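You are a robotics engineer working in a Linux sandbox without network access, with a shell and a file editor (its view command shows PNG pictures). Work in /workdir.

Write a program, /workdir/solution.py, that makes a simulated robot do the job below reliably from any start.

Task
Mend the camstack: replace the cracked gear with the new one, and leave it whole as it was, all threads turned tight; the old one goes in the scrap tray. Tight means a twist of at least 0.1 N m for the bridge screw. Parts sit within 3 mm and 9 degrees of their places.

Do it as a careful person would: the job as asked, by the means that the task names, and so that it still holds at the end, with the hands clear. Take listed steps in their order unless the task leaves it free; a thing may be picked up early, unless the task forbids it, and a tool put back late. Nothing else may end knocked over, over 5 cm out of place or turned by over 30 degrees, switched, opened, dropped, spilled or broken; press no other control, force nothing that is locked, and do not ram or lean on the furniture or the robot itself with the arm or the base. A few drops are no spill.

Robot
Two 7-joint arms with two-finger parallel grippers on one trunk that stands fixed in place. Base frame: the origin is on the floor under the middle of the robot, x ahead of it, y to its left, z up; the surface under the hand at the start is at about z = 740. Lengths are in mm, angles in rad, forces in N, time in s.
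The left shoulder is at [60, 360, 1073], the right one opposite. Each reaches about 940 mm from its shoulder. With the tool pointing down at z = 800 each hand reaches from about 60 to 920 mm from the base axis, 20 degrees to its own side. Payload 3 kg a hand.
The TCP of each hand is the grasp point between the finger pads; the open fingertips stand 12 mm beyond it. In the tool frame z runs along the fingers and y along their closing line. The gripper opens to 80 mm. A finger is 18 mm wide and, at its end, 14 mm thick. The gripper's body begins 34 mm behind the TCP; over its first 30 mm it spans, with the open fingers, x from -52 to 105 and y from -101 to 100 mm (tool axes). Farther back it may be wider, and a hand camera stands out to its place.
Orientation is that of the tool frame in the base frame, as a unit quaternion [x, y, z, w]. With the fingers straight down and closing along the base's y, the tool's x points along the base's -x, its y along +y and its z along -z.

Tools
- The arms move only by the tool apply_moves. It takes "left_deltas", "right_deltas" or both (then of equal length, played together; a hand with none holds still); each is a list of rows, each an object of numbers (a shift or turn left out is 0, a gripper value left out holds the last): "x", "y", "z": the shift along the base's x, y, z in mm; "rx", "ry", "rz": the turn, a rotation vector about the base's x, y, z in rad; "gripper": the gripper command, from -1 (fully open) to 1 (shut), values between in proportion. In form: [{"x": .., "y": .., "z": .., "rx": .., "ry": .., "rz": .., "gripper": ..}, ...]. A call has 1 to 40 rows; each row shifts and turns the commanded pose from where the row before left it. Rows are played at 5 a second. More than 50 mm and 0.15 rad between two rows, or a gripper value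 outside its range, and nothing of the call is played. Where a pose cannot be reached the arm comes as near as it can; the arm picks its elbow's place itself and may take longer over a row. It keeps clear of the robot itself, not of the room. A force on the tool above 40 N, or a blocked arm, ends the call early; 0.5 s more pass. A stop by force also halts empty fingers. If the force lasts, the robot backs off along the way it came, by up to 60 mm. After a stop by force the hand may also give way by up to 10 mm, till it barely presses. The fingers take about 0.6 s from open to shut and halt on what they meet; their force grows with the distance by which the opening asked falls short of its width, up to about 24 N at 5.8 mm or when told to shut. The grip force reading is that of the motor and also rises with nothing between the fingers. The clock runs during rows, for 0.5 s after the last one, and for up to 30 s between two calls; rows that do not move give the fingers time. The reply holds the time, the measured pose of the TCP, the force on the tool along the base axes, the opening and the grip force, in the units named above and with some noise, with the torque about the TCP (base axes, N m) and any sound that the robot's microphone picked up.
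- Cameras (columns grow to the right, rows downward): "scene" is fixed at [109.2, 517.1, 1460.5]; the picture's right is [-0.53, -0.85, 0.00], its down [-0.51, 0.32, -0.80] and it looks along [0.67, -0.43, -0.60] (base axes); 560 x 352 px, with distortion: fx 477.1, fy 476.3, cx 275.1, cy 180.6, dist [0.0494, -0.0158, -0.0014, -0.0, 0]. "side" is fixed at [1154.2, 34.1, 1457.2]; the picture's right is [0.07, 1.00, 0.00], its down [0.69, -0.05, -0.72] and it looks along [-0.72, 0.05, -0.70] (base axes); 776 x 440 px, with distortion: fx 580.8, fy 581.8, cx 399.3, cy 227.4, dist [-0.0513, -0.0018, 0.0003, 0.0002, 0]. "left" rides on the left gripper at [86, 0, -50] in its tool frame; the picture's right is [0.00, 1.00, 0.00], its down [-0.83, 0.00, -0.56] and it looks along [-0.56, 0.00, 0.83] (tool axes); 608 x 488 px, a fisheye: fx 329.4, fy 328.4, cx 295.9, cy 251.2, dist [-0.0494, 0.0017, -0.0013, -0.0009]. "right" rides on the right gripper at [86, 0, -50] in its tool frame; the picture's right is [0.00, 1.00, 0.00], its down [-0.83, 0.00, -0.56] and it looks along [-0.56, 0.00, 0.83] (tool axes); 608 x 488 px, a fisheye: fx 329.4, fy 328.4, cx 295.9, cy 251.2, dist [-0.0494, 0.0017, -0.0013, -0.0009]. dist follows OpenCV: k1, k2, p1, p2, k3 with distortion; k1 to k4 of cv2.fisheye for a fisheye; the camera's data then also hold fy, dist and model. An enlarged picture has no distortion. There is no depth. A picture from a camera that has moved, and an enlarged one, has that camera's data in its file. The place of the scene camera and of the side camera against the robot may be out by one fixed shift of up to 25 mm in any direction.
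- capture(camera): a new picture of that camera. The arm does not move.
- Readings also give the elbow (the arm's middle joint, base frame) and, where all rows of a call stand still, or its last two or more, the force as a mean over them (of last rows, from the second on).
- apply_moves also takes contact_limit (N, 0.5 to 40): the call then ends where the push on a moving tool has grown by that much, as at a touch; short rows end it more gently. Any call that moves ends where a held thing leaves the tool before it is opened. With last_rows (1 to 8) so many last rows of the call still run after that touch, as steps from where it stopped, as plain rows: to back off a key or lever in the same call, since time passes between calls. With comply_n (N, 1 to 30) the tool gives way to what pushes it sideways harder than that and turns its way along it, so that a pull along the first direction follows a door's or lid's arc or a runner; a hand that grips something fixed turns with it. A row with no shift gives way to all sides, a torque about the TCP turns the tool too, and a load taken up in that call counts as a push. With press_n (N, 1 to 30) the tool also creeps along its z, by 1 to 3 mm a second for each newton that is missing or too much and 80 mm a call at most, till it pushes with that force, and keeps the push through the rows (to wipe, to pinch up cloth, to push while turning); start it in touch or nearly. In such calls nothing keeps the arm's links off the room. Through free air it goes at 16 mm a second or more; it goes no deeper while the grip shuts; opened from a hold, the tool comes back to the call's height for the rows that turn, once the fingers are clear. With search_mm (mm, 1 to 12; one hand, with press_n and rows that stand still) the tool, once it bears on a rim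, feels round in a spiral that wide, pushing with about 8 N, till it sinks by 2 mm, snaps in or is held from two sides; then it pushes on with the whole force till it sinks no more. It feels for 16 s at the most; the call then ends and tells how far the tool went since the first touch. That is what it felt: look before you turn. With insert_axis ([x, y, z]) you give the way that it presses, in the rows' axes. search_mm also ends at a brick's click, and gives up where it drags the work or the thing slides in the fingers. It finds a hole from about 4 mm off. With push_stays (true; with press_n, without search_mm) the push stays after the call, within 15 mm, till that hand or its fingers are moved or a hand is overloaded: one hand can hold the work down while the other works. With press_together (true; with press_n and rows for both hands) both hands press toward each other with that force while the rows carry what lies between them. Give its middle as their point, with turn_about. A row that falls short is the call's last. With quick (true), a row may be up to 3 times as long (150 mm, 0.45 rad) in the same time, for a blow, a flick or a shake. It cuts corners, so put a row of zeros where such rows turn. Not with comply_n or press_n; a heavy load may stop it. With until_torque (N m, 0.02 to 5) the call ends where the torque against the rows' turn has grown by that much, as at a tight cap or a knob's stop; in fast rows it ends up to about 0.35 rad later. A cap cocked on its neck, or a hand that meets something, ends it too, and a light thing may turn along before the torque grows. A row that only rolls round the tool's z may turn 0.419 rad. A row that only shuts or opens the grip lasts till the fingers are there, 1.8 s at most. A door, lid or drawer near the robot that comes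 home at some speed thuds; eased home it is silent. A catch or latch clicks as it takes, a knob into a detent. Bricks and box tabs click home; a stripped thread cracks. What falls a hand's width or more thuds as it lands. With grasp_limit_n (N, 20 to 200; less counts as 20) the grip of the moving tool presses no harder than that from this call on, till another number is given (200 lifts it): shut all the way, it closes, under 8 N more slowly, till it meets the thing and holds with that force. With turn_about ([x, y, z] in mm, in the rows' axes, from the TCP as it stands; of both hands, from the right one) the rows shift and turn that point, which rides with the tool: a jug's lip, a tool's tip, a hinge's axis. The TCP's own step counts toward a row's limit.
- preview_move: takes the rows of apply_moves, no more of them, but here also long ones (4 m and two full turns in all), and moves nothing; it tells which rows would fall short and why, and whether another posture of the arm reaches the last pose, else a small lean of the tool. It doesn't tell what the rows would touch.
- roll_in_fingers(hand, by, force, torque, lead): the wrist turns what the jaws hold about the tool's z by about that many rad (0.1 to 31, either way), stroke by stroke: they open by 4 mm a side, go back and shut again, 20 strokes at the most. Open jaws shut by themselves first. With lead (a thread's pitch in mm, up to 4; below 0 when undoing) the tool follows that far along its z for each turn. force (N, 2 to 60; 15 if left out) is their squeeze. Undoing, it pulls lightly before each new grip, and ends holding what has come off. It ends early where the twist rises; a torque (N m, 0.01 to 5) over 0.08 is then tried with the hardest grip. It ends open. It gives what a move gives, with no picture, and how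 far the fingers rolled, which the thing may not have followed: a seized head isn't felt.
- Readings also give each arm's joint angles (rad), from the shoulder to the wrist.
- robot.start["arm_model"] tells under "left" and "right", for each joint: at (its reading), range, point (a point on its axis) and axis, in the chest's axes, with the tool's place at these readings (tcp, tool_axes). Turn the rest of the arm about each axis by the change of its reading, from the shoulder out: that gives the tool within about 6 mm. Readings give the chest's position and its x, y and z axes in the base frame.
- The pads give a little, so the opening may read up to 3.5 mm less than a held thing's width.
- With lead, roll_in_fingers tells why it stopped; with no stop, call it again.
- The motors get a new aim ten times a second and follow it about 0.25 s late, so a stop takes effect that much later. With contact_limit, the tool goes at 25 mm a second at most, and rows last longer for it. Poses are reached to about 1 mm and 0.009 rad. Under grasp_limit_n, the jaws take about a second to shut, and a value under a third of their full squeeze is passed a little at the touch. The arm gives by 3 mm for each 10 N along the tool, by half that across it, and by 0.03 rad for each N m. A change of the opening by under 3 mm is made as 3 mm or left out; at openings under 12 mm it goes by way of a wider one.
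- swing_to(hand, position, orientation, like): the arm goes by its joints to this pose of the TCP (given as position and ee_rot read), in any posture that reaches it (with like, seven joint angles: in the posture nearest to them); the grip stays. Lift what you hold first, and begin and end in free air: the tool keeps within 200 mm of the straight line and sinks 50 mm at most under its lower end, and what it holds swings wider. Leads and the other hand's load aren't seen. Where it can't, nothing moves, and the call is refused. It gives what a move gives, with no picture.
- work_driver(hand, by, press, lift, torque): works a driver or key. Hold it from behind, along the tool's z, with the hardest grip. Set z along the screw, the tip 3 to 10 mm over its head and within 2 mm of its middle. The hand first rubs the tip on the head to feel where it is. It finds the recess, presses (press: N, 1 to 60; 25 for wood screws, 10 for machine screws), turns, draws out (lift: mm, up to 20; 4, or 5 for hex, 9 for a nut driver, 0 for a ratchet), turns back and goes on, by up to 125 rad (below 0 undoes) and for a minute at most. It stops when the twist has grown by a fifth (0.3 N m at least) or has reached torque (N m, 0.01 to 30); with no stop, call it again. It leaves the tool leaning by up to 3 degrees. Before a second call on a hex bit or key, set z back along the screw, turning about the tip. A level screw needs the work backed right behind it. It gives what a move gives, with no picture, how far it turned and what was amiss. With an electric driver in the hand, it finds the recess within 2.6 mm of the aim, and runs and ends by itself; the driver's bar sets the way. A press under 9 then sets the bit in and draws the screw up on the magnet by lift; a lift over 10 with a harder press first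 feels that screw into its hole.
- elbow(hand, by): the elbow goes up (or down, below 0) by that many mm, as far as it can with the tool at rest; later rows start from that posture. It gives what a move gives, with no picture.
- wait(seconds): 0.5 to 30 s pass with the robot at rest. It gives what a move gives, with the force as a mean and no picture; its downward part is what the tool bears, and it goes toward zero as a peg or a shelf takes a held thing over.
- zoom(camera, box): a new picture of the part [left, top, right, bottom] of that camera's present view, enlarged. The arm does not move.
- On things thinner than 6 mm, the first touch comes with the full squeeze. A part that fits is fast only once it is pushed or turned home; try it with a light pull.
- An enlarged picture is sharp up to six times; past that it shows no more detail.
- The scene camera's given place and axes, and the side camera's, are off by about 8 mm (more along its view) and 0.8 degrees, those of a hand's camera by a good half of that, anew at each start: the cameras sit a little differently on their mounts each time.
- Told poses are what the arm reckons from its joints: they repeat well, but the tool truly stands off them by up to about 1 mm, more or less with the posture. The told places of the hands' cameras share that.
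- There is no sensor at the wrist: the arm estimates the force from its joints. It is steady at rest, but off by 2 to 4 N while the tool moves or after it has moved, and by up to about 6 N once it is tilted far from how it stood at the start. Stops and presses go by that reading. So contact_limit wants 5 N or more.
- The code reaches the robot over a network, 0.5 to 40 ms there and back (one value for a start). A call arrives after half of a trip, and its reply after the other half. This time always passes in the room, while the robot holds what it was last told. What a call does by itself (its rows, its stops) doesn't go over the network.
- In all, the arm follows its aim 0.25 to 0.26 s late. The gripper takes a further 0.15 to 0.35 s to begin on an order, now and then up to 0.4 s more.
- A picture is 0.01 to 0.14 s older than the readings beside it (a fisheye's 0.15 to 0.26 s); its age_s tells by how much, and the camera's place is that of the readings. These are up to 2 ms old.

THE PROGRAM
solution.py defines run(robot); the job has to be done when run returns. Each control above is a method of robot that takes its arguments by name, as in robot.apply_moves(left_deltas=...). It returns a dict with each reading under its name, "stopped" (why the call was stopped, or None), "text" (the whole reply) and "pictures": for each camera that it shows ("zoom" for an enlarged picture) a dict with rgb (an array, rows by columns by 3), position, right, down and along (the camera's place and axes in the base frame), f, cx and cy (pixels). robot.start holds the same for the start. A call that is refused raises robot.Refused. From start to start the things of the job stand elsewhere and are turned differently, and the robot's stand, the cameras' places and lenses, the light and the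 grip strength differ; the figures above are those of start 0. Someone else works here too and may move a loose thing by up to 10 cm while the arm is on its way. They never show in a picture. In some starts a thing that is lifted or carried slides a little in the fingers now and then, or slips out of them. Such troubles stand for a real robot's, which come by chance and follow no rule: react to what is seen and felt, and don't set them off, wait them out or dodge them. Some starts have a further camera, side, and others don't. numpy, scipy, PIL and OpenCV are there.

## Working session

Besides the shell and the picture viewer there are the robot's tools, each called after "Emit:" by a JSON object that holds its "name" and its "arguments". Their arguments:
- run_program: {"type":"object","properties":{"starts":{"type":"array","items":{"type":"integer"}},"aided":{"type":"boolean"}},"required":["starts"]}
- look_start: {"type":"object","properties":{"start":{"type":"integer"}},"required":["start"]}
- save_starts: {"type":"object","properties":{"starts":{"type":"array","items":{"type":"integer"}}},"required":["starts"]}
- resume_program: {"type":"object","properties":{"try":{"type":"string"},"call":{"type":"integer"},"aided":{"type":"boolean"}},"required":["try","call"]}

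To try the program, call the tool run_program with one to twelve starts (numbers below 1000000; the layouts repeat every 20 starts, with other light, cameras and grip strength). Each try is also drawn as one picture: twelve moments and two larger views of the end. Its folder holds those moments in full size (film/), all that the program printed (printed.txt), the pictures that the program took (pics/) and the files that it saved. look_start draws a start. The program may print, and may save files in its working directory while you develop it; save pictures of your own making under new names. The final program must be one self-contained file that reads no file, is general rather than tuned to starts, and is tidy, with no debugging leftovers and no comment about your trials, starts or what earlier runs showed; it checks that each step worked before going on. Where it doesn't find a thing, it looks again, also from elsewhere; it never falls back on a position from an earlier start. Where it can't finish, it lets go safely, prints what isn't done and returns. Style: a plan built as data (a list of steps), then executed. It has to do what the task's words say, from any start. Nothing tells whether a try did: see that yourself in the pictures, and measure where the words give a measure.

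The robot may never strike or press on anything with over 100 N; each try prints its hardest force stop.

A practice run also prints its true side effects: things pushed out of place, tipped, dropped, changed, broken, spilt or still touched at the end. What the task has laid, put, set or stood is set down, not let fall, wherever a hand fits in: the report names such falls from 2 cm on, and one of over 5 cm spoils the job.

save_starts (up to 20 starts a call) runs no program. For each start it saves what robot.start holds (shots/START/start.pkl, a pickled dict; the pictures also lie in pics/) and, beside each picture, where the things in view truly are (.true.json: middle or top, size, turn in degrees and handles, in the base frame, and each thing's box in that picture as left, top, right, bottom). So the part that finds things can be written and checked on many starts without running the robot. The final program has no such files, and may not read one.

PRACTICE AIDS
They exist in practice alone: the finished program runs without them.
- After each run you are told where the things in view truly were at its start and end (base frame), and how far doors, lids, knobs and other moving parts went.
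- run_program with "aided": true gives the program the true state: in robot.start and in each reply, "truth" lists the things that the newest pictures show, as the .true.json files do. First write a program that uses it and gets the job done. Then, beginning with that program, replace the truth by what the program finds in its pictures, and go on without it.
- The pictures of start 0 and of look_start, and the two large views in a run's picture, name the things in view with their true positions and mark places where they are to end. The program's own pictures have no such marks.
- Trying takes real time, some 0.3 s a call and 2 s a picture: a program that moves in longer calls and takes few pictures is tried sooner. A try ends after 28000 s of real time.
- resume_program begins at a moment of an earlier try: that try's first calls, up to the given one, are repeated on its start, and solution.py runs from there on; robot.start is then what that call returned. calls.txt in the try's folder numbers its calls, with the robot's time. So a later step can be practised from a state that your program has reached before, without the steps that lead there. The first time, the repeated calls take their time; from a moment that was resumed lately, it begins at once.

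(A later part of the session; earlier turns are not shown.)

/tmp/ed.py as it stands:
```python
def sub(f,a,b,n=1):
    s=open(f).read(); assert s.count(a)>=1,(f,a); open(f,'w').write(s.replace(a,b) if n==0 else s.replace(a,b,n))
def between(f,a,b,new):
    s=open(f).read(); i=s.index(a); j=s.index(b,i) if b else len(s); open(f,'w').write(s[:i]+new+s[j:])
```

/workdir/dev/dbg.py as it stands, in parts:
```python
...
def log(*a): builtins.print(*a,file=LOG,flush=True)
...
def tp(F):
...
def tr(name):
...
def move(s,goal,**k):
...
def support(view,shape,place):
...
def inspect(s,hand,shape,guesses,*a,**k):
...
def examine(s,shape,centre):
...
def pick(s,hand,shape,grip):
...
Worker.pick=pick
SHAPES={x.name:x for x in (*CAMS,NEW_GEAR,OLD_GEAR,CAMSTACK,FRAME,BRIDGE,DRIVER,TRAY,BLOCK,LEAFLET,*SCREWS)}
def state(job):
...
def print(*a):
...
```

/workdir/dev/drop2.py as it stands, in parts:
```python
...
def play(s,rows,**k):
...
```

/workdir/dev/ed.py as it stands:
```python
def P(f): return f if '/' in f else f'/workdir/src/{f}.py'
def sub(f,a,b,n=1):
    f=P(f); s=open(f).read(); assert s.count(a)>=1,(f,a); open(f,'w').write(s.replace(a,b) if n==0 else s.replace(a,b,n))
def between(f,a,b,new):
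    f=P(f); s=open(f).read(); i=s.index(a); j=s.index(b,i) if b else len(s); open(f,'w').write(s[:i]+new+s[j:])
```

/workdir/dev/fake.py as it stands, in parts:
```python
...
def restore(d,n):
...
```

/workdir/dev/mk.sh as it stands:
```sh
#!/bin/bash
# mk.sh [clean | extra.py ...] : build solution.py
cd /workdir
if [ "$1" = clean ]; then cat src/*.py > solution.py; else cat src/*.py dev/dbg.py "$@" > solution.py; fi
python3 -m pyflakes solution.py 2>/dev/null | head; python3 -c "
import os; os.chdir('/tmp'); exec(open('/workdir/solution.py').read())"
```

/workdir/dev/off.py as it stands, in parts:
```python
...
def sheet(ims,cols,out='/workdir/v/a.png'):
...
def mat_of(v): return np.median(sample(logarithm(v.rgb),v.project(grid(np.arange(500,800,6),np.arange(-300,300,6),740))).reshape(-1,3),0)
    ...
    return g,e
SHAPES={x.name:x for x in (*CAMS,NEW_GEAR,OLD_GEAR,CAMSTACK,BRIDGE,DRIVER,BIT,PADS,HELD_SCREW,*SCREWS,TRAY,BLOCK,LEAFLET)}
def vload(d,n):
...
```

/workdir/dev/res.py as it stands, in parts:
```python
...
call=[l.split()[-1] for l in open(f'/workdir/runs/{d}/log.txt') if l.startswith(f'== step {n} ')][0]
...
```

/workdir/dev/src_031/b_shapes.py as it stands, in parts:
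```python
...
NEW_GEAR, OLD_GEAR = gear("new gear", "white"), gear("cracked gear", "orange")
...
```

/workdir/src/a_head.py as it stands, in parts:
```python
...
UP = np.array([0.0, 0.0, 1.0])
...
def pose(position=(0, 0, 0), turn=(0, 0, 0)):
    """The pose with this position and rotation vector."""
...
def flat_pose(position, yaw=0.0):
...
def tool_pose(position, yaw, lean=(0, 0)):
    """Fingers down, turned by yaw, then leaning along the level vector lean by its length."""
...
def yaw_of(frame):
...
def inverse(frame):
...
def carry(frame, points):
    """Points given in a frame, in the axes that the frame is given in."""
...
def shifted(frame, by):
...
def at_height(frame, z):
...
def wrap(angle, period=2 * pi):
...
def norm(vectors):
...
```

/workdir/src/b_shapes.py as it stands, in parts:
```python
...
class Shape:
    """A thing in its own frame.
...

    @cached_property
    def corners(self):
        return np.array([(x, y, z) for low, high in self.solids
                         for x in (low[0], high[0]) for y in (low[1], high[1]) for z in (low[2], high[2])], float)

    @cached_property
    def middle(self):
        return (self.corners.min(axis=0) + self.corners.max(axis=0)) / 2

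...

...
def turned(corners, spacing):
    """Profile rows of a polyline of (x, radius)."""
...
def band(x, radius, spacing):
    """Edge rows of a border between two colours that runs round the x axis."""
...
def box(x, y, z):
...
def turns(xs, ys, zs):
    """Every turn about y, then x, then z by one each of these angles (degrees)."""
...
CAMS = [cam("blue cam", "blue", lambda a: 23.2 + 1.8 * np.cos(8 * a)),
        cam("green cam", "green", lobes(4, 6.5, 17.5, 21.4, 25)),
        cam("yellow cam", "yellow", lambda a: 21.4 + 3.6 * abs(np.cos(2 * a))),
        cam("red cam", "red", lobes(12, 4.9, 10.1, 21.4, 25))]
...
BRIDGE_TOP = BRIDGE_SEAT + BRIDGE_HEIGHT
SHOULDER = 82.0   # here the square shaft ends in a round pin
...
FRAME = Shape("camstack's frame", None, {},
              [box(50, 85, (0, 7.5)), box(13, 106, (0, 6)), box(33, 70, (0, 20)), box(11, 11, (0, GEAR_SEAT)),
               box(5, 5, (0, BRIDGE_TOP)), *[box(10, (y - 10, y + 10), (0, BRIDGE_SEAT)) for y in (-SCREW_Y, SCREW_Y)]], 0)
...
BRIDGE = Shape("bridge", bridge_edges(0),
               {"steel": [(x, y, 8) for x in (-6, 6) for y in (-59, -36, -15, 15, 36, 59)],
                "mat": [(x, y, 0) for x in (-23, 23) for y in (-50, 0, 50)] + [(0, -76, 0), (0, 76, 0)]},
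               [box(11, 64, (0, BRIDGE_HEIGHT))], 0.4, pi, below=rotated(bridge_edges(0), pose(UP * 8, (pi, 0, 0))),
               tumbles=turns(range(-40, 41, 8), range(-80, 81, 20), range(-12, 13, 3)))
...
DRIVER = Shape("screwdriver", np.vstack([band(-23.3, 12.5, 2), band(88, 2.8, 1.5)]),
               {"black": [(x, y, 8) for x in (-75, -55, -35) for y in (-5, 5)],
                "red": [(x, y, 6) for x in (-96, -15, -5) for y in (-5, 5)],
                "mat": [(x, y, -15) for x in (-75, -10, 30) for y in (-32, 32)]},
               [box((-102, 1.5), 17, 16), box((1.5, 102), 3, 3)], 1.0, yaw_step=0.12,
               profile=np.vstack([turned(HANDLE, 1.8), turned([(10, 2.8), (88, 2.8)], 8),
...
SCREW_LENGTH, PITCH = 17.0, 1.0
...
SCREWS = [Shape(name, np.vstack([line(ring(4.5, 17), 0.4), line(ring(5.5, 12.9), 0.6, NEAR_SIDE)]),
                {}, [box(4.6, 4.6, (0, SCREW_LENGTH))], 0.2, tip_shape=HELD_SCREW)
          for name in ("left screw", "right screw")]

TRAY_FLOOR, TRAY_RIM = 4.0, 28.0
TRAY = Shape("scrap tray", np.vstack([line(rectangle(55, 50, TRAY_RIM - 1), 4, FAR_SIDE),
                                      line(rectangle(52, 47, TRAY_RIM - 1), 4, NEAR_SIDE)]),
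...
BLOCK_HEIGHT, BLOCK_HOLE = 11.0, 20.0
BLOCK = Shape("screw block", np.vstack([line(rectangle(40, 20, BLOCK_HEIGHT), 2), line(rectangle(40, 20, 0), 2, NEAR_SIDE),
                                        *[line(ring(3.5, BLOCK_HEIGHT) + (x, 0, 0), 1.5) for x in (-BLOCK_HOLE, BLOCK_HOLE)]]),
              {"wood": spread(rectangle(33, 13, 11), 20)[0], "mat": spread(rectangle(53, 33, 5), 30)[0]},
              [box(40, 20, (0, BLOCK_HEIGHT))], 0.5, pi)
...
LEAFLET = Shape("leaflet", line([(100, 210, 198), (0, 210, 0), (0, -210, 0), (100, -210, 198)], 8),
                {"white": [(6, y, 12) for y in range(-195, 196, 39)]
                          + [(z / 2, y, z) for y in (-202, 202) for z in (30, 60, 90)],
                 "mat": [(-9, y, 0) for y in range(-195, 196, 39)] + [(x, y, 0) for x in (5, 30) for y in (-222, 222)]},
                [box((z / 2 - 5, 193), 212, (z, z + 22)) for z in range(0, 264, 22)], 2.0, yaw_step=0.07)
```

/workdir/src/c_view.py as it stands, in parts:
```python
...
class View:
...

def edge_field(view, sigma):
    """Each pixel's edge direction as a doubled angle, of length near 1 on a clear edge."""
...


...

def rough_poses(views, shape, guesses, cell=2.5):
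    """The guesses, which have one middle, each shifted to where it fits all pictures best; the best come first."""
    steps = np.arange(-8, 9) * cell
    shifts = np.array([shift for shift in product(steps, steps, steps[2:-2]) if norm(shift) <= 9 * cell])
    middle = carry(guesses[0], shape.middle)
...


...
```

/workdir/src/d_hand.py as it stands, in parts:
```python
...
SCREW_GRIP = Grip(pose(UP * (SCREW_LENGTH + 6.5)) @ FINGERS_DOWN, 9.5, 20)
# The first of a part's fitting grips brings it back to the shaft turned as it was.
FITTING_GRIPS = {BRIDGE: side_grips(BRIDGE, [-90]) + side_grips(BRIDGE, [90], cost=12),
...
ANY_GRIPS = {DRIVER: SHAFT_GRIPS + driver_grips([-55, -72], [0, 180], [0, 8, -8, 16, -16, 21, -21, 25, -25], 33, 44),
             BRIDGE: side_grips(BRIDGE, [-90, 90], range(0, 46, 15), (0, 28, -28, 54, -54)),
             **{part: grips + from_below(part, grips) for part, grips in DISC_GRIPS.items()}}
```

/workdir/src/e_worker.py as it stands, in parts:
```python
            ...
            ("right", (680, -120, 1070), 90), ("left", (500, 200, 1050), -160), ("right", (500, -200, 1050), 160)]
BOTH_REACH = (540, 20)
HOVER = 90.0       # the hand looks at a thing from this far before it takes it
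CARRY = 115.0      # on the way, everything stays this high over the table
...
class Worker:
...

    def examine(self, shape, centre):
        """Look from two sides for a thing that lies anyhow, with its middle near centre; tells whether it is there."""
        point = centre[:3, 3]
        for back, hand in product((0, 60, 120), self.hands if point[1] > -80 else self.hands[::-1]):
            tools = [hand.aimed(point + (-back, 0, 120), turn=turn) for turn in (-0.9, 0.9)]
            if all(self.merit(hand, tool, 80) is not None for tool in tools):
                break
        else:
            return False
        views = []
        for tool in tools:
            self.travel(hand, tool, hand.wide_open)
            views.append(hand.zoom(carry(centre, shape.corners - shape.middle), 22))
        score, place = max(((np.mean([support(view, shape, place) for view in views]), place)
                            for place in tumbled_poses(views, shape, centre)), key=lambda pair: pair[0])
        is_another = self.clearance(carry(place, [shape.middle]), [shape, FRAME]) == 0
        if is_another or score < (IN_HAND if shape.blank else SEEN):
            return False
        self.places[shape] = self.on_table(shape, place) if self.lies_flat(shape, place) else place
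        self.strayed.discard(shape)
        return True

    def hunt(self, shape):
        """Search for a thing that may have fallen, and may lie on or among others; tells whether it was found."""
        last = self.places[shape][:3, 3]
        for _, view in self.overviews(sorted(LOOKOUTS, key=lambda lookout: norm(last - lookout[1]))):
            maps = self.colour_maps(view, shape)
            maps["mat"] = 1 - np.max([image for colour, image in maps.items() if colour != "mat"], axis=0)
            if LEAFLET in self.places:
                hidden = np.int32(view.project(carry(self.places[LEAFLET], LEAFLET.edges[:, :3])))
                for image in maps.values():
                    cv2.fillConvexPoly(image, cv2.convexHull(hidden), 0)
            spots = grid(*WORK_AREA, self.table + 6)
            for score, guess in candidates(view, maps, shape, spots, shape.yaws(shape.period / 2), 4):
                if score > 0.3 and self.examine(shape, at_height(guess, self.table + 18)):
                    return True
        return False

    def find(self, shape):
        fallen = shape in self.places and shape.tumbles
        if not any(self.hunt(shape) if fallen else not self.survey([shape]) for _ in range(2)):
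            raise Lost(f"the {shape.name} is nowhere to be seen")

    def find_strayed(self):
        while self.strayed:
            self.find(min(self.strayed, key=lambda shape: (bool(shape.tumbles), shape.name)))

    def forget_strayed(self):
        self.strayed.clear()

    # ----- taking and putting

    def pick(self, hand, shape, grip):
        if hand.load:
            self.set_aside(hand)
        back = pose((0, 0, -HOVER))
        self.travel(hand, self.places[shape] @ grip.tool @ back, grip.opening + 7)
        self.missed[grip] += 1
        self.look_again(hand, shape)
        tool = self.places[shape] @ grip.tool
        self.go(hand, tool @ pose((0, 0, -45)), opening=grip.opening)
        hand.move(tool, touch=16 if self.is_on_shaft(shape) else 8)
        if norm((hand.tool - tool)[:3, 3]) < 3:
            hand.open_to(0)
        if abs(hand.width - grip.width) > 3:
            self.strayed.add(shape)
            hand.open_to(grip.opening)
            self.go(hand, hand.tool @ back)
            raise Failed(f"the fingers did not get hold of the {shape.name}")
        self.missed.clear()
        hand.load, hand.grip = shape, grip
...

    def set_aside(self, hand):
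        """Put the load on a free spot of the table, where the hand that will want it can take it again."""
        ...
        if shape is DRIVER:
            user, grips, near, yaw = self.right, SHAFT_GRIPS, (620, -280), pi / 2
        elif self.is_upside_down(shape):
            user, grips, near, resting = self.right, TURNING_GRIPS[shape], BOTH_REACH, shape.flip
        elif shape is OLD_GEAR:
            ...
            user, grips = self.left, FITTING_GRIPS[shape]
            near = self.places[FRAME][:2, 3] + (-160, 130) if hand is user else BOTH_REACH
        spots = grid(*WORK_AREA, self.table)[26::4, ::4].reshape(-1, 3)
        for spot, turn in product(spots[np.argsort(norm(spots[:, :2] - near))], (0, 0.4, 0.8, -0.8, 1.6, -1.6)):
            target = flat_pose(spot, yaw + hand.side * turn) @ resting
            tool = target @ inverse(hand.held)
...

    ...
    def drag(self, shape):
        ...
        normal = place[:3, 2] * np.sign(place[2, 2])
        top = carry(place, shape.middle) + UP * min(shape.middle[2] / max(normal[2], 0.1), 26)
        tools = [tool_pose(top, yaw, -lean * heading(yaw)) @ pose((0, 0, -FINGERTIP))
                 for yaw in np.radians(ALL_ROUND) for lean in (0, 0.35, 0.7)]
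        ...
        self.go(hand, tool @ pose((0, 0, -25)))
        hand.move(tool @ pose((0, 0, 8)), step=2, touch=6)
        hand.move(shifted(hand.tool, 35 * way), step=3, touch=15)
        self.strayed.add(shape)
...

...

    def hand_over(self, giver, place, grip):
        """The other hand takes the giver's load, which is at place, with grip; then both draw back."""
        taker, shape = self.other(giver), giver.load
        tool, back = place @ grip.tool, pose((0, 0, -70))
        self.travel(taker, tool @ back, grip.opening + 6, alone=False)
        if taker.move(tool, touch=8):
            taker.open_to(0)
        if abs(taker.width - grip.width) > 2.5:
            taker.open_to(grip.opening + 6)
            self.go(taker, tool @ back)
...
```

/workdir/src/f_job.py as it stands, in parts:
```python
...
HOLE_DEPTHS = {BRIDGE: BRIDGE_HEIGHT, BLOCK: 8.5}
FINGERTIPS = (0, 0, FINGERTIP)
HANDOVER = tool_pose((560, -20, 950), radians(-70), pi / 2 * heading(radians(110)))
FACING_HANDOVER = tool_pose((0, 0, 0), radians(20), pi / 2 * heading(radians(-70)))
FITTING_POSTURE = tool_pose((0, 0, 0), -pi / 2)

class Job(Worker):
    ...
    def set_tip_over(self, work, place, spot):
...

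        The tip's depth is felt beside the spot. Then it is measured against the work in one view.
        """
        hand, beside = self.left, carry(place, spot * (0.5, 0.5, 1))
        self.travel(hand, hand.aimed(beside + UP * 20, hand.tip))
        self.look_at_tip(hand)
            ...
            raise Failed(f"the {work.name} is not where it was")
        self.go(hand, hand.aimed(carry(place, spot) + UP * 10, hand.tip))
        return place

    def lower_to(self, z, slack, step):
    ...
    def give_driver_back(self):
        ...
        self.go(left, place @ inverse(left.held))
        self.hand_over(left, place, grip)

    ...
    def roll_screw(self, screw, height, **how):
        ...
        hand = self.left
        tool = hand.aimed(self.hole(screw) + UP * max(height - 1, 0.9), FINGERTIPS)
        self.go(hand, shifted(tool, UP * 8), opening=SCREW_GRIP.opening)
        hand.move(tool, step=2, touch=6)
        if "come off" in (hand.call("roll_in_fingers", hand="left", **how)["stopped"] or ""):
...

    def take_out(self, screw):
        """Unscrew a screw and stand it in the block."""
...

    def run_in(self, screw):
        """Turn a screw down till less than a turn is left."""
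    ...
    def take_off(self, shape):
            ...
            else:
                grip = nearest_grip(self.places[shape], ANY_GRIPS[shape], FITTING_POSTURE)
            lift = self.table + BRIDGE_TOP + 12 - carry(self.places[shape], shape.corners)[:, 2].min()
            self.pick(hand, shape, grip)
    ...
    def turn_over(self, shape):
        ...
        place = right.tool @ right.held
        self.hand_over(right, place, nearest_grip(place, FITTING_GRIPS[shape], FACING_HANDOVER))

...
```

```bash
cd /workdir && cat > /tmp/t.py <<'E'
exec(open('/workdir/dev/off.py').read())
d='runs/033_start9'
v=vload(d,53); p=v.project([728,249,744]); print(p,v.rgb.shape)
im=v.rgb.copy(); c=cv2.resize(im[int(p[1])-40:int(p[1])+40,int(p[0])-50:int(p[0])+50],None,fx=6,fy=6,interpolation=cv2.INTER_CUBIC)
mat=mat_of(v); L=logarithm(v.rgb)-mat; print(L[int(p[1])-3:int(p[1])+4,int(p[0])-3:int(p[0])+4].mean((0,1)))
sheet([im,c],2)
E
python3 /tmp/t.py; awk '/== step 8 /{f=1} f' runs/033_start9/log.txt | cut -c1-200 | grep -B9 -A1 "FAILED" | head -14
```

```text
[313.07 222.11] (488, 608, 3)
[-0.45 -0.44 -0.39]
      #168 l mv (729.4 -0.9 839.2 y-73.4 l0.1) err [ 0.1 -0.1 11.3] 0.0 w 0.0 F [-0.9, 0.9, -1.2] q [ 0.3  1.   0.2  1.2 -0.2  1.  -0.7] touch
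      #169 l mv (729.5 -1.0 858.5 y-73.4 l0.1) err [0.3 0.1 0. ] 0.0 w 0.0 F [-2.4, 0.3, -0.4] q [ 0.3  0.9  0.2  1.2 -0.2  1.  -0.7] 
    feel 2.8
      #170 l mv (729.7 -0.9 853.5 y-73.3 l0.0) err [-0.1 -0.2 -0. ] 0.2 w 20.0 F [-2.0, 0.9, 0.0] q [ 0.3  1.   0.2  1.2 -0.2  1.  -0.7] 
      #171 l mv (729.7 -0.9 845.5 y-73.3 l0.0) err [-0.1 -0.1 -0.1] 0.2 w 20.0 F [-0.7, 0.6, 0.5] q [ 0.3  1.   0.2  1.2 -0.2  1.  -0.7] 
  #172 roll_in_fingers {'hand': 'left', 'by': -31, 'force': 25, 'lead': -1.0} t 558.2 (730.1 -0.5 852.9 y76.6 l0.2) w 9.6 | it has come off its thread and is still held | ['fingers rolled: -12.043', '
      #173 l mv (730.1 -0.5 877.9 y76.6 l0.2) err [-0.2  0.1  0. ] 0.0 w 9.6 F [0.1, 0.3, -1.1] q [ 0.6  0.9 -0.2  1.2  0.2  1.1  1.7] 
      #175 l mv (729.8 -0.8 878.9 y-67.8 l0.2) err [ 0.2 -0.1 -0.3] 0.4 w 9.6 F [-0.7, -1.5, -1.2] q [ 0.3  0.9  0.2  1.2 -0.2  1.1 -0.6] 
      #176 l mv (720.1 370.9 878.9 y-44.1 l0.0) err [  0.9 -37.3   0.1] 2.1 w 0.0 F [-2.1, 0.3, -1.7] q [-0.1  0.6  0.1  1.8 -0.1  0.8 -0.7] STOP stopped in row 9 (left hand): the held thing left the 
!! FAILED take out the right screw : the right screw has left the fingers t 569.0
      #179 l mv (590.0 230.0 1090.0 y0.0 l0.0) err [0.4 0.  0.2] 0.4 w 79.9 F [-1.8, -0.1, -0.9] q [ 0.1 -0.   0.1  2.   0.   1.1  0.2] 
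```

View /workdir/v/a.png

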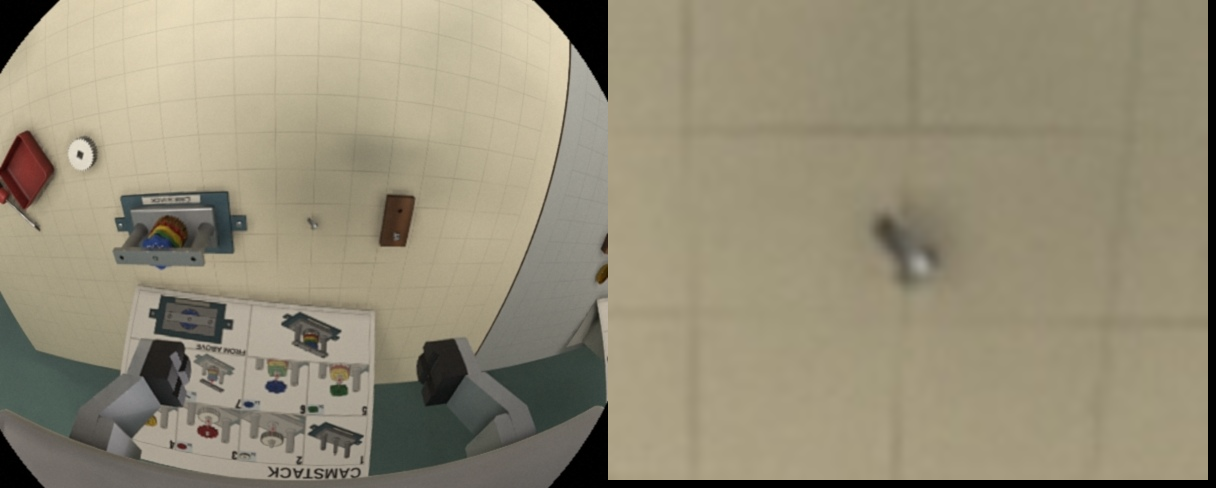

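```bash
cd /workdir
cat > /tmp/b.py <<'E'
def body(robot,job):
    hand=job.left; screw=SCREWS[1]
    def st(t):
        r=hand.call('wait',seconds=0.6); log(t,tp(hand.tool),hand.width,r['left_ft_force'],r['stopped'])
    def pic():
        p=job.hole(screw); job.go(hand,hand.aimed(p+UP*40),opening=80); hand.zoom(np.array([p+UP*5]),18); log('v',DBG['n'],tr('right screw'),tr('bridge'))
    pic()
    h=job.screw_height(screw)
    tool = hand.aimed(job.hole(screw) + UP * max(h - 1, 0.9), FINGERTIPS)
    job.go(hand, shifted(tool, UP * 8), opening=20); hand.move(tool, step=2, touch=6); st('down')
    hand.open_to(0); st('shut'); st('shut')
    hand.open_to(20); st('open'); job.go(hand, shifted(hand.tool, UP * 25), step=6)
    pic(); h=job.screw_height(screw)
    tool = hand.aimed(job.hole(screw) + UP * max(h - 1, 0.9), FINGERTIPS)
    job.go(hand, shifted(tool, UP * 8), opening=20); hand.move(tool, step=2, touch=6); st('down')
    hand.call('roll_in_fingers',hand='left',by=4,force=15,lead=1.0,torque=0.05); st('rolled')
    hand.open_to(20); job.go(hand, shifted(hand.tool, UP * 25), step=6); hand.unwind()
    pic(); h=job.screw_height(screw)
E
python3 dev/res.py 033_start15 24 /tmp/b.py > /tmp/r.py; dev/mk.sh /tmp/r.py
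```

```text
resume 033_start15 call 537
```

Emit:
{"name": "resume_program", "arguments": {"try": "033_start15", "call": 537, "aided": true}}

```text
start 15: the program ran to its end; ended at 1534 s after 32 calls; force stops 1, the hardest at 40 N; side effects: none; picture: runs/034_start15/film.png
truly, at the start (base frame, mm): new gear middle [843.0, 67.0, 747.0], turned -180.0 degrees; red zigzag cam middle [730.0, 100.0, 783.0], turned -90.0 degrees; yellow scallop cam middle [730.0, 100.0, 794.0], turned -90.0 degrees; green blind hem cam middle [730.0, 100.0, 805.0], turned -90.0 degrees; blue wave cam middle [730.0, 100.0, 816.0], turned -90.0 degrees; bearing bridge middle [730.0, 100.0, 827.0], turned -90.0 degrees; bridge screw middle [730.0, 152.0, 826.0], turned -90.0 degrees; bridge screw middle [730.0, 48.0, 826.0], turned -90.0 degrees; cracked gear middle [730.0, 100.0, 771.0], turned -90.0 degrees; scrap top [598.0, 2.0, 744.0], turned 130.0 degrees; cross screwdriver middle [760.0, -105.0, 755.0], turned 90.0 degrees; scrap tray middle [598.0, 2.0, 754.0], turned 130.0 degrees; screw block middle [720.0, 420.0, 745.0], turned 0.0 degrees
truly, at the end (base frame, mm): new gear middle [730.0, 100.0, 771.0], turned 178.0 degrees; red zigzag cam middle [730.0, 100.0, 784.0], turned -91.0 degrees; yellow scallop cam middle [730.0, 100.0, 795.0], turned -90.0 degrees; green blind hem cam middle [730.0, 100.0, 806.0], turned -90.0 degrees; blue wave cam middle [730.0, 101.0, 817.0], turned 90.0 degrees; bearing bridge middle [730.0, 101.0, 827.0], turned -90.0 degrees; bridge screw middle [730.0, 152.0, 827.0], turned -74.0 degrees; bridge screw middle [730.0, 48.0, 830.0], turned -104.0 degrees; cracked gear middle [460.0, 2.0, 747.0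], turned -90.0 degrees; scrap top [598.0, 2.0, 744.0], turned 130.0 degrees; cross screwdriver middle [618.0, -22.0, 781.0], turned 45.0 degrees; scrap tray middle [598.0, 2.0, 754.0], turned 130.0 degrees; leaflet middle [992.0, 17.0, 873.0], turned -91.0 degrees; screw block middle [721.0, 421.0, 745.0], turned 1.0 degrees
```

```bash
cd /workdir; cut -c1-260 runs/034_start15/log.txt; cat > /tmp/t.py <<'E'
exec(open('/workdir/dev/off.py').read())
d='runs/034_start15'
sheet([cv2.resize(vload(d,n).rgb,(420,420)) for n in (1,2,3)],3)
E
python3 /tmp/t.py
```

```text
      #538 l mv (728.9 46.8 870.5 y-70.1 l0.0) err [ 0.1  0.1 -0.1] 0.1 w 80.1 F [-0.4, -0.9, 1.1] q [ 0.3  0.8  0.2  1.3 -0.2  1.  -0.7] 
v 1 T[730.0, 152.0, 827.0] y-81 t0 T[733.0, 49.0, 831.0] y58 t20 T[730.0, 100.0, 827.0] y-88 t0
      #540 l mv (728.9 46.8 860.8 y-70.1 l0.0) err [-0.4  0.4 -0.5] 0.4 w 0.0 F [0.7, 0.6, 0.2] q [ 0.3  0.9  0.2  1.3 -0.2  1.  -0.7] 
      #541 l mv (728.5 47.2 838.3 y-70.0 l0.4) err [ 0.2  0.1 14.3] 0.0 w 0.0 F [1.4, -0.4, 2.2] q [ 0.3  0.9  0.2  1.3 -0.2  1.  -0.7] touch
      #542 l mv (728.7 47.3 860.6 y-70.0 l0.4) err [ 0.1 -0.2  0.1] 0.0 w 0.0 F [0.9, -0.4, -0.1] q [ 0.3  0.9  0.2  1.3 -0.2  1.  -0.7] 
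    feel 5.8
      #543 l mv (728.9 46.8 855.6 y-70.1 l0.0) err [-0.1  0.2 -0. ] 0.3 w 20.0 F [2.1, 0.7, 1.8] q [ 0.3  0.9  0.2  1.4 -0.2  0.9 -0.7] 
      #544 l mv (728.9 46.8 847.6 y-70.1 l0.0) err [0.3 0.2 1.7] 0.2 w 20.0 F [1.4, 0.1, 5.7] q [ 0.3  0.9  0.2  1.3 -0.2  1.  -0.7] 
down (729.1 47.0 849.2 y-70.0 l0.3) 20.0 [1.3, -0.1, 5.4] None
shut (730.7 46.2 851.3 y-70.0 l0.2) 5.9 [2.1, -0.7, 2.5] None
shut (730.7 46.2 851.3 y-70.0 l0.2) 5.9 [2.0, -0.6, 2.5] None
open (730.7 46.2 851.3 y-70.0 l0.2) 20.0 [2.1, -0.7, 1.8] None
      #551 l mv (730.7 46.2 876.3 y-70.0 l0.2) err [ 0.  -0.3 -0.4] 0.0 w 20.0 F [1.4, 0.1, 1.0] q [ 0.3  0.8  0.2  1.3 -0.2  1.  -0.7] 
      #552 l mv (728.9 46.8 870.5 y-70.1 l0.0) err [0.  0.6 0.7] 0.3 w 80.1 F [1.6, 0.4, 1.7] q [ 0.3  0.8  0.2  1.4 -0.2  1.  -0.7] 
v 2 T[730.0, 152.0, 827.0] y-74 t0 T[732.0, 50.0, 831.0] y73 t20 T[730.0, 101.0, 827.0] y-89 t0
      #554 l mv (728.9 46.8 860.8 y-70.1 l0.0) err [ 0.2  0.  -0.5] 0.1 w 0.0 F [1.0, 0.9, 2.8] q [ 0.3  0.9  0.2  1.3 -0.2  1.  -0.7] 
      #555 l mv (729.1 46.8 838.3 y-70.0 l0.1) err [ 0.2 -0.5 14.2] 0.3 w 0.0 F [1.8, 0.8, 2.3] q [ 0.3  0.9  0.2  1.4 -0.2  0.9 -0.7] touch
      #556 l mv (729.3 46.3 860.5 y-70.0 l0.3) err [-0.7  0.8 -0.8] 0.6 w 0.0 F [0.7, 1.6, 2.2] q [ 0.3  0.9  0.2  1.3 -0.2  1.  -0.7] 
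    feel 5.7
      #557 l mv (728.9 46.8 855.5 y-70.1 l0.0) err [0.4 0.1 0.6] 0.4 w 20.0 F [0.6, 1.0, 3.1] q [ 0.3  0.9  0.2  1.4 -0.2  0.9 -0.7] 
      #558 l mv (728.9 46.8 847.5 y-70.1 l0.0) err [-0.2 -0.4  1.7] 0.5 w 20.0 F [1.2, -0.4, 3.9] q [ 0.3  0.9  0.2  1.4 -0.2  0.9 -0.7] 
down (728.7 46.5 849.2 y-70.0 l0.5) 20.0 [1.1, -0.6, 3.8] None
  #560 roll_in_fingers {'hand': 'left', 'by': 4, 'force': 15, 'lead': 1.0, 'torque': 0.05} t 1521.3 (729.0 46.7 846.8 y-118.2 l0.1) w 16.7 | None | ['stops so far: 1, the hardest at 40 N', 'fingers rolled: 3.997', 'strokes: 3']
rolled (729.0 46.7 846.8 y-118.2 l0.1) 16.7 [1.5, 0.2, 0.2] None
      #563 l mv (729.0 46.7 871.8 y-118.2 l0.1) err [-0.5 -0.5  0.5] 0.0 w 19.8 F [0.9, -0.1, -0.6] q [ 0.2  0.9  0.4  1.3 -0.3  1.  -1.5] 
      #565 l mv (728.9 46.8 870.5 y-70.1 l0.0) err [ 0.   0.1 -0.4] 0.3 w 80.1 F [0.2, 0.7, 2.5] q [ 0.3  0.8  0.2  1.4 -0.2  1.  -0.7] 
v 3 T[730.0, 152.0, 827.0] y-74 t0 T[730.0, 48.0, 830.0] y-104 t0 T[730.0, 101.0, 827.0] y-90 t0
      #567 l mv (728.9 46.8 860.8 y-70.1 l0.0) err [-0.4 -0.4 -0.1] 0.5 w 0.0 F [0.9, 0.1, 2.1] q [ 0.3  0.9  0.2  1.3 -0.2  1.  -0.7] 
      #568 l mv (728.5 46.4 838.7 y-70.0 l0.5) err [-0.1 -0.2 11.9] 0.1 w 0.0 F [-0.3, 0.9, 3.1] q [ 0.3  0.9  0.2  1.3 -0.2  1.  -0.7] touch
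      #569 l mv (728.4 46.2 858.6 y-70.0 l0.3) err [0.2 0.1 0. ] 0.0 w 0.0 F [1.1, -0.6, 1.6] q [ 0.3  0.9  0.2  1.3 -0.2  1.  -0.7] 
    feel 3.8
```

View /workdir/v/a.png

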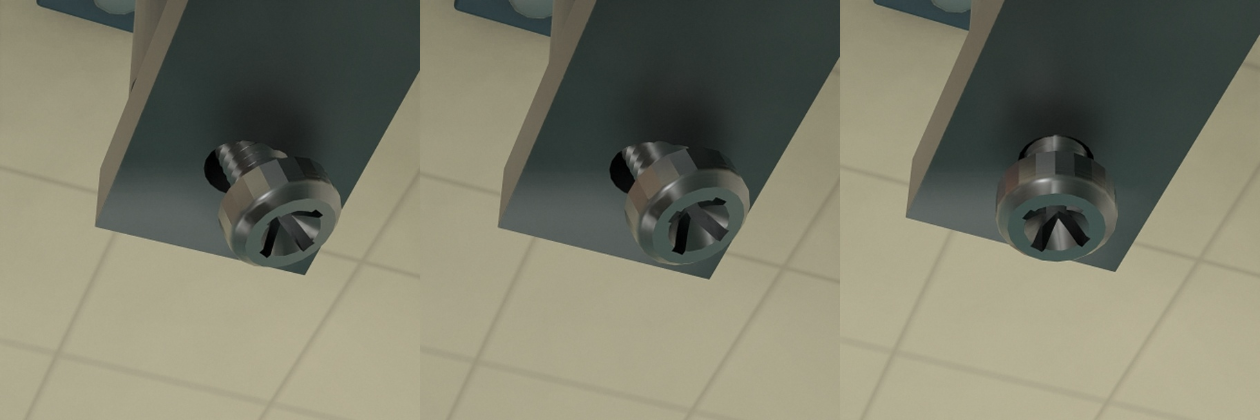

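```bash
cd /workdir && cp -r src dev/src_033 && cat > /tmp/e1.py <<'E'
import sys; sys.path.insert(0,'/workdir/dev')
from ed import *
# shapes
sub('b_shapes','''    @cached_property
    def footprint(self):
''','''    @cached_property
    def cell(self):
        """The step in which its place is tried after a fall."""
        return min(2.5, np.ptp(self.corners) / 16)

    @cached_property
    def footprint(self):
''')
sub('b_shapes','''
TRAY_FLOOR, TRAY_RIM''','''# A fallen screw points along its x axis, like the screwdriver.
FALLEN_SCREW = Shape("fallen screw", np.vstack([band(-8.5, 4.5, 0.7), band(-4.5, 5.5, 0.7), band(8.2, 2.7, 0.7)]),
                     {"mat": []}, [box((-8.5, -4.5), 4.6, 4.6), box((-4.5, 8.5), 2.5, 2.5)], 0.3,
                     profile=np.vstack([turned([(-8.5, 4.5), (-7.5, 5.5), (-4.5, 5.5)], 0.4),
                                        turned([(-4, 2.9), (7.8, 2.9)], 0.5)]),
                     tumbles=turns([0], [12], range(0, 360, 10)) + turns([0], [-88], [0]),
                     lying=pose((0, 0, 4.5), (0, 0.21, 0)))

TRAY_FLOOR, TRAY_RIM''')
# view
sub('c_view','''def edge_field(view, sigma):''','''def specks(view, mat, places, count):
    """The places of a fine grid at which something small lies alone on the mat, with their scores."""
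    step = norm(places[0, 1] - places[0, 0])
    mat = blurred(sample(mat, view.project(places)), 2.5 / step)
    steps = np.arange(-20, 20.1, step)
    around = cv2.erode(mat, np.uint8(abs(norm(grid(steps, steps, 0)) - 18) < step))
    scores, found = around * (1 - mat), []
    for _ in range(count):
        place = places[np.unravel_index(scores.argmax(), scores.shape)]
        found.append((float(scores.max()), pose(place)))
        scores[norm(places - place) < 20] = 0
    return found


def edge_field(view, sigma):''')
sub('c_view','def rough_poses(views, shape, guesses, cell=2.5):','def rough_poses(views, shape, guesses):')
sub('c_view','''    steps = np.arange(-8, 9) * cell
''','''    cell = shape.cell
    steps = np.arange(-8, 9) * cell
''')
# grips
sub('d_hand','''# The first of a part's fitting''','''# These leave the head free; with the first, the camera is on the tip's side.
SHANK_GRIPS = [Grip(inverse(FALLEN_SCREW.lying) @ tool_pose((9, 0, FINGERTIP + 0.3), yaw), 5.3, 16) for yaw in (pi, 0)]
# The first of a part's fitting''')
sub('d_hand','''             BRIDGE: side_grips(BRIDGE, [-90, 90], range''','''             FALLEN_SCREW: SHANK_GRIPS,
             BRIDGE: side_grips(BRIDGE, [-90, 90], range''')
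# worker
between('e_worker','    def examine(self, shape, centre):','    def find(self, shape):','''    def examine(self, shape, centre):
        """Look from two sides for a thing that lies anyhow with its middle near centre; tells whether it is there."""
        point = centre[:3, 3]
        for back, hand in product((0, 60, 120), self.hands if point[1] > -80 else self.hands[::-1]):
            tools = [hand.aimed(point + (-back, 0, 120), turn=turn) for turn in (-0.9, 0.9)]
            if all(self.merit(hand, tool, 80) is not None for tool in tools):
                break
        else:
            return False
        views = []
        for tool in tools:
            self.travel(hand, tool, hand.wide_open)
            views.append(hand.zoom(carry(centre, shape.corners - shape.middle), 9 * shape.cell))
        score, place = max(((np.mean([support(view, shape, place) for view in views]), place)
                            for place in tumbled_poses(views, shape, centre)), key=lambda pair: pair[0])
        middle = carry(place, shape.middle)
        is_another = any(norm(carry(self.places[other], other.middle) - middle) < 9
                         for other in self.places.keys() - self.strayed - {shape})
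        if is_another or score < (IN_HAND if shape.blank and middle[2] < self.table + TRAY_RIM else SEEN):
            return False
        self.places[shape] = self.on_table(shape, place) if self.lies_flat(shape, place) else place
        self.strayed.discard(shape)
        return True

    def perches(self, shape):
        """The points high above the table at which a fallen thing may have been caught."""
        return []

    def suspects(self, view, shape):
        """The poses near which a fallen thing's middle may be, going by the colours in a picture, with scores."""
        maps = self.colour_maps(view, shape)
        if shape is not FALLEN_SCREW:
            maps["mat"] = 1 - np.max([image for colour, image in maps.items() if colour != "mat"], axis=0)
        if LEAFLET in self.places:
            hidden = np.int32(view.project(carry(self.places[LEAFLET], LEAFLET.edges[:, :3])))
            for image in maps.values():
                cv2.fillConvexPoly(image, cv2.convexHull(hidden), 0)
        if shape is FALLEN_SCREW:
            fine = [np.arange(axis[0], axis[-1], 2) for axis in WORK_AREA]
            return specks(view, maps["mat"], grid(*fine, self.table + 5), 3)
        yaws = shape.yaws(shape.period / 2)
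        high = [candidates(view, maps, shape, point[None, None], yaws, 1)[0] for point in self.perches(shape)]
        low = candidates(view, maps, shape, grid(*WORK_AREA, self.table + 6), yaws, 4)
        return [(score, shifted(guess, UP * rise)) for found, rise in ((high, 0), (low, 12)) for score, guess in found]

    def hunt(self, shape):
        """Search for a thing that may have fallen, and may lie on or among others; tells whether it was found."""
        last = self.places[shape][:3, 3]
        for _, view in self.overviews(sorted(LOOKOUTS, key=lambda lookout: norm(last - lookout[1]))):
            if any(score > 0.3 and self.examine(shape, centre) for score, centre in self.suspects(view, shape)):
                return True
        return False

''')
sub('e_worker','''        elif self.is_upside_down(shape):
''','''        elif shape is FALLEN_SCREW:
            user, grips, near = self.right, SHANK_GRIPS[:1], BOTH_REACH
        elif self.is_upside_down(shape):
''')
sub('e_worker','''            near = self.places[FRAME][:2, 3] + (-160, 130) if hand is user else BOTH_REACH
''','''            near = LEFT_SIDE if hand is user else BOTH_REACH
''')
sub('e_worker','BOTH_REACH = (540, 20)\n','LEFT_SIDE, BOTH_REACH, RIGHT_SIDE = (560, 260), (540, 20), (620, -280)   # things are set aside near these\n')
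sub('e_worker','SHAFT_GRIPS, (620, -280), pi / 2','SHAFT_GRIPS, RIGHT_SIDE, pi / 2')
sub('e_worker','''        for spot, turn in product(spots[np.argsort(norm(spots[:, :2] - near))], (0, 0.4, 0.8, -0.8, 1.6, -1.6)):
''','''        spots = spots[np.argsort(norm(spots[:, :2] - near))]
        for room, spot, turn in product((36, 18), spots, (0, 0.4, 0.8, -0.8, 1.6, -1.6)):
''')
sub('e_worker','shape.footprint)) > 36 \\','shape.footprint)) > room \\')
sub('e_worker','''        top = carry(place, shape.middle) + UP * min(shape.middle[2] / max(normal[2], 0.1), 26)
''','''        top = carry(place, shape.middle) + UP * min(np.ptp(shape.corners, axis=0) / (2 * abs(place[2, :3]) + 1e-6))
''')
sub('e_worker','''        hand.move(tool @ pose((0, 0, 8)), step=2, touch=6)
''','''        hand.move(tool @ pose((0, 0, 12)), step=2, touch=6)
''')
sub('e_worker','''    def hand_over(self, giver, place, grip):
        """The other hand takes the giver's load, which is at place, with grip; then both draw back."""
        taker, shape = self.other(giver), giver.load
''','''    def hand_over(self, giver, shape, place, grip):
        """The other hand takes the giver's load, a shape at place, with grip; then both draw back."""
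        taker = self.other(giver)
''')
sub('e_worker','''        if taker.move(tool, touch=8):
            taker.open_to(0)
''','''        taker.move(tool, touch=8)
        if norm((taker.tool - tool)[:3, 3]) < 3:
            taker.open_to(0)
''')
# job
sub('f_job','self.hand_over(left, place, grip)','self.hand_over(left, DRIVER, place, grip)')
sub('f_job','self.hand_over(right, place, nearest_grip','self.hand_over(right, shape, place, nearest_grip')
sub('f_job','''        hand, beside = self.left, carry(place, spot * (0.5, 0.5, 1))
''','''        hand, beside = self.left, carry(place, np.clip(spot, -BLOCK_HEIGHT, BLOCK_HEIGHT))
''')
sub('f_job','''        self.go(hand, hand.aimed(carry(place, spot) + UP * 10, hand.tip))
        return place
''','''        askew = wrap(yaw_of(place) - yaw_of(self.places[FRAME]), pi) if work is BRIDGE else 0
        spot = carry(place @ flat_pose((0, 0, 0), -np.clip(askew, -BRIDGE_PLAY, BRIDGE_PLAY)), spot)
        self.go(hand, hand.aimed(spot + UP * 10, hand.tip))
        return place
''')
sub('f_job','''        The tip's depth is felt beside the spot. Then it is measured against the work in one view.
''','''        The tip's depth is felt near the work's middle, where that does not swivel it. Then the tip is
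        measured against the work in one view. The threads do not follow the bridge within its play.
''')
sub('f_job','''FINGERTIPS = (0''','''BRIDGE_PLAY = radians(1.5)
FINGERTIPS = (0''')
sub('f_job','''FITTING_POSTURE =''','''SCREW_HANDOVER = flat_pose(HANDOVER[:3, 3], radians(-70))
FITTING_POSTURE =''')
between('f_job','    def find(self, shape):','    def set_aside(self, hand):','''    def find(self, shape):
        """A screw that stands in neither of its holes has fallen."""
        if shape not in SCREWS:
            return super().find(shape)
        self.find(BLOCK)
        for work in (BLOCK, BRIDGE):
            place = self.standing(shape, work)
            self.travel(self.left, place @ SCREW_GRIP.tool @ pose((0, 0, -HOVER)), self.left.wide_open)
            found = self.inspect(self.left, shape, [place], 6, 0)
            if found is not None:
                self.places[shape] = at_height(found, place[2, 3])
                break
        else:
            self.places[FALLEN_SCREW] = self.places.pop(shape)
            self.strayed.add(FALLEN_SCREW)
        self.strayed.discard(shape)

    def perches(self, shape):
        """A part may have fallen back onto the shaft."""
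        if shape not in SEATS:
            return []
        return [carry(self.places[FRAME], UP * z) for z in (SEATS[shape] + shape.middle[2], BRIDGE_TOP)]

    def hunt(self, shape):
        if self.holder(DRIVER):
            self.set_aside(self.holder(DRIVER))
        found = super().hunt(shape)
        if found and shape in SEATS and self.is_seated(shape):
            self.places[shape] = self.seat(shape)
        return found

''')
sub('f_job','''        tool = hand.aimed(self.hole(screw) + UP * max(height - 1, 0.9), FINGERTIPS)
        self.go(hand, shifted(tool, UP * 8), opening=SCREW_GRIP.opening)
''','''        tool = hand.aimed(self.hole(screw) + UP * np.clip(height - 1, 0.9, 3.4), FINGERTIPS)
        self.go(hand, shifted(tool, UP * 10), opening=SCREW_GRIP.opening + 8)
''')
between('f_job','    def take_out(self, screw):','    def run_in(self, screw):','''    def take_screw(self, screw):
        """See to it that the left hand holds a screw by its head; a fallen one is held up for it by the right hand."""
        left, right = self.hands
        if left.load is screw:
            return
        if FALLEN_SCREW in self.places or self.holder(FALLEN_SCREW):
            self.fetch(FALLEN_SCREW, right, SHANK_GRIPS[:1])
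            upright = SCREW_HANDOVER @ pose(UP * SCREW_LENGTH / 2, (0, pi / 2, 0))
            self.travel(right, upright @ inverse(right.held))
            self.hand_over(right, screw, SCREW_HANDOVER, SCREW_GRIP)
        elif screw in self.places:
            self.pick(left, screw, SCREW_GRIP)
            self.go(left, shifted(left.tool, UP * 25), step=6)
        else:
            self.empty_hands()
            self.unscrew(screw)

    def take_out(self, screw):
        """Unscrew a screw and stand it in the block."""
        if not self.stands_in(screw, BLOCK):
            self.take_screw(screw)
            self.stand_in(screw, BLOCK)
        self.look_again(self.left, screw)

    def put_in(self, screw):
        """Take a screw from the block and stand it in the bridge."""
        self.put_on(BRIDGE)
        if not self.stands_in(screw, BRIDGE):
            self.take_screw(screw)
            self.stand_in(screw, BRIDGE)
        try:
            self.screw_height(screw)
        except Failed:
            self.strayed.add(screw)
            raise

''')
sub('f_job','''                grip = nearest_grip(self.places[shape], ANY_GRIPS[shape], FITTING_POSTURE)
''','''                _, grip = self.best_grip(shape, [hand], ANY_GRIPS[shape]) or self.drag(shape)
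''')
sub('/workdir/dev/dbg.py',"BLOCK,LEAFLET,*SCREWS)}","BLOCK,LEAFLET,FALLEN_SCREW,*SCREWS)}")
sub('/workdir/dev/dbg.py',"TN={","TN={'fallen screw':'bridge screw',")
sub('/workdir/dev/off.py',"TRAY,BLOCK,LEAFLET)}","TRAY,BLOCK,LEAFLET,FRAME,FALLEN_SCREW)}")
E
python3 /tmp/e1.py; cat > /tmp/t.py <<'E'
exec(open('/workdir/dev/fake.py').read())
j=restore('033_start9',8)
for n in (50,51,53,56,59):
    v=vload('runs/033_start9',n)
    if v.picture.get('model')=='fisheye': print(n,[(round(s,2),p[:2,3]) for s,p in j.suspects(v,FALLEN_SCREW)])
import glob
for d in ('033_start16','033_start14','033_start15'):
  j=restore(d,6); k=0
  for f in sorted(glob.glob(f'runs/{d}/v0[0-6]*.pkl')):
    v=vload(f'runs/{d}',int(f[-7:-4]))
    if v.picture.get('model')=='fisheye' and v.tool[2,3]>1040 and k<7: k+=1; print(d,f[-7:-4],[(round(s,2),p[:2,3]) for s,p in j.suspects(v,FALLEN_SCREW)])
# parts that stand unseated on the shaft
for d in ('033_start8','033_start11'):
  for part in (BRIDGE,*CAMS,NEW_GEAR):
    j=restore(d,9)
    for p in list(j.places):
        if p in SEATS and SEATS[p]>=SEATS[part]: del j.places[p]
    out=[]
    for z,yaw,t in ((SHOULDER,0.3,0),(SHOULDER+3,0.8,0.15),(SEATS[part],0.5 if part is BRIDGE else 0,0)):
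        j.places[part]=j.places[FRAME]@pose(UP*max(z,SEATS[part]),(0,0,yaw))@pose(turn=(t,0,0)); c=j.best_grip(part,[j.left],ANY_GRIPS[part]); out.append(c and tp(j.places[part]@c[1].tool))
    print(d,part.name,out)
E
python3 /tmp/t.py
```

```text
50 [(0.43, array([734., 252.])), (0.35, array([1004.,  534.])), (0.29, array([ 470., -182.]))]
53 [(0.52, array([730., 250.])), (0.28, array([442.,  68.])), (0.25, array([456., 140.]))]
56 [(0.32, array([450., 112.])), (0.3, array([730., 254.])), (0.29, array([ 982., -490.]))]
59 [(0.4, array([ 726., -248.])), (0.32, array([542., -26.])), (0.31, array([506., 100.]))]
033_start16 001 [(0.37, array([444., 172.])), (0.34, array([518., 150.])), (0.32, array([866., -60.]))]
033_start16 002 [(0.37, array([444., 172.])), (0.34, array([518., 150.])), (0.32, array([866., -60.]))]
033_start16 003 [(0.57, array([870., -64.])), (0.46, array([ 862., -104.])), (0.32, array([448., 204.]))]
033_start16 004 [(0.57, array([870., -64.])), (0.46, array([ 862., -104.])), (0.32, array([448., 204.]))]
033_start16 005 [(0.31, array([1004., -124.])), (0.26, array([744., 228.])), (0.26, array([746., 278.]))]
033_start16 010 [(0.31, array([506.,  58.])), (0.28, array([456., 144.])), (0.26, array([760., 300.]))]
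033_start16 026 [(0.31, array([834., -82.])), (0.27, array([876., -64.])), (0.26, array([786., 114.]))]
033_start14 001 [(0.7, array([ 760., -120.])), (0.31, array([ 720., -332.])), (0.3, array([ 674., -282.]))]
033_start14 002 [(0.7, array([ 760., -120.])), (0.31, array([ 720., -332.])), (0.3, array([ 674., -282.]))]
033_start14 003 [(0.38, array([ 754., -124.])), (0.34, array([ 786., -412.])), (0.31, array([ 798., -446.]))]
033_start14 004 [(0.38, array([ 754., -124.])), (0.34, array([ 786., -412.])), (0.31, array([ 798., -446.]))]
033_start14 005 [(0.67, array([ 758., -122.])), (0.3, array([730., 252.])), (0.3, array([688., 332.]))]
033_start14 010 [(0.75, array([ 752., -124.])), (0.29, array([634., 236.])), (0.28, array([658., 300.]))]
033_start14 042 [(0.66, array([ 690., -212.])), (0.3, array([ 648., -264.])), (0.27, array([360.,  98.]))]
033_start15 005 [(0.34, array([760., -16.])), (0.34, array([684., 362.])), (0.32, array([764., -58.]))]
033_start15 010 [(0.33, array([760., -12.])), (0.29, array([776., 316.])), (0.26, array([636., 270.]))]
033_start15 026 [(0.28, array([858.,  18.])), (0.28, array([796., -14.])), (0.28, array([806., 122.]))]
033_start15 049 [(0.24, array([358., 390.])), (0.24, array([490., 442.])), (0.24, array([354., 440.]))]
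033_start15 053 [(0.24, array([342., 388.])), (0.24, array([772.,  -8.])), (0.23, array([354., 450.]))]
033_start15 066 [(0.25, array([518., 474.])), (0.25, array([334., 460.])), (0.23, array([640., 122.]))]
033_start8 bridge ['(779 100 837 y-73 l0)', '(743 136 847 y-44 l9)', '(779 100 837 y-62 l0)']
033_start8 blue cam ['(779 100 838 y-73 l0)', '(781 98 841 y-44 l9)', '(779 100 827 y-45 l0)']
033_start8 green cam ['(779 100 838 y-73 l0)', '(781 98 841 y-44 l9)', '(779 100 816 y-90 l0)']
033_start8 yellow cam ['(779 100 838 y-73 l0)', '(781 98 841 y-44 l9)', '(779 100 805 y-90 l0)']
033_start8 red cam ['(779 100 838 y-73 l0)', '(781 98 841 y-44 l9)', None]
033_start8 new gear ['(779 100 841 y-58 l0)', '(781 98 844 y-59 l9)', None]
033_start11 bridge ['(680 99 837 y-73 l0)', '(643 135 847 y-44 l9)', '(680 99 837 y-61 l0)']
033_start11 blue cam ['(680 99 838 y-73 l0)', '(682 98 841 y-89 l9)', '(680 99 827 y-45 l0)']
033_start11 green cam ['(680 99 838 y-73 l0)', '(682 98 841 y-89 l9)', '(680 99 816 y-90 l0)']
033_start11 yellow cam ['(680 99 838 y-73 l0)', '(682 98 841 y-89 l9)', '(680 99 805 y-90 l0)']
033_start11 red cam ['(680 99 838 y-73 l0)', '(682 98 841 y-89 l9)', None]
033_start11 new gear ['(680 99 841 y-73 l0)', '(682 97 844 y-74 l9)', None]
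```

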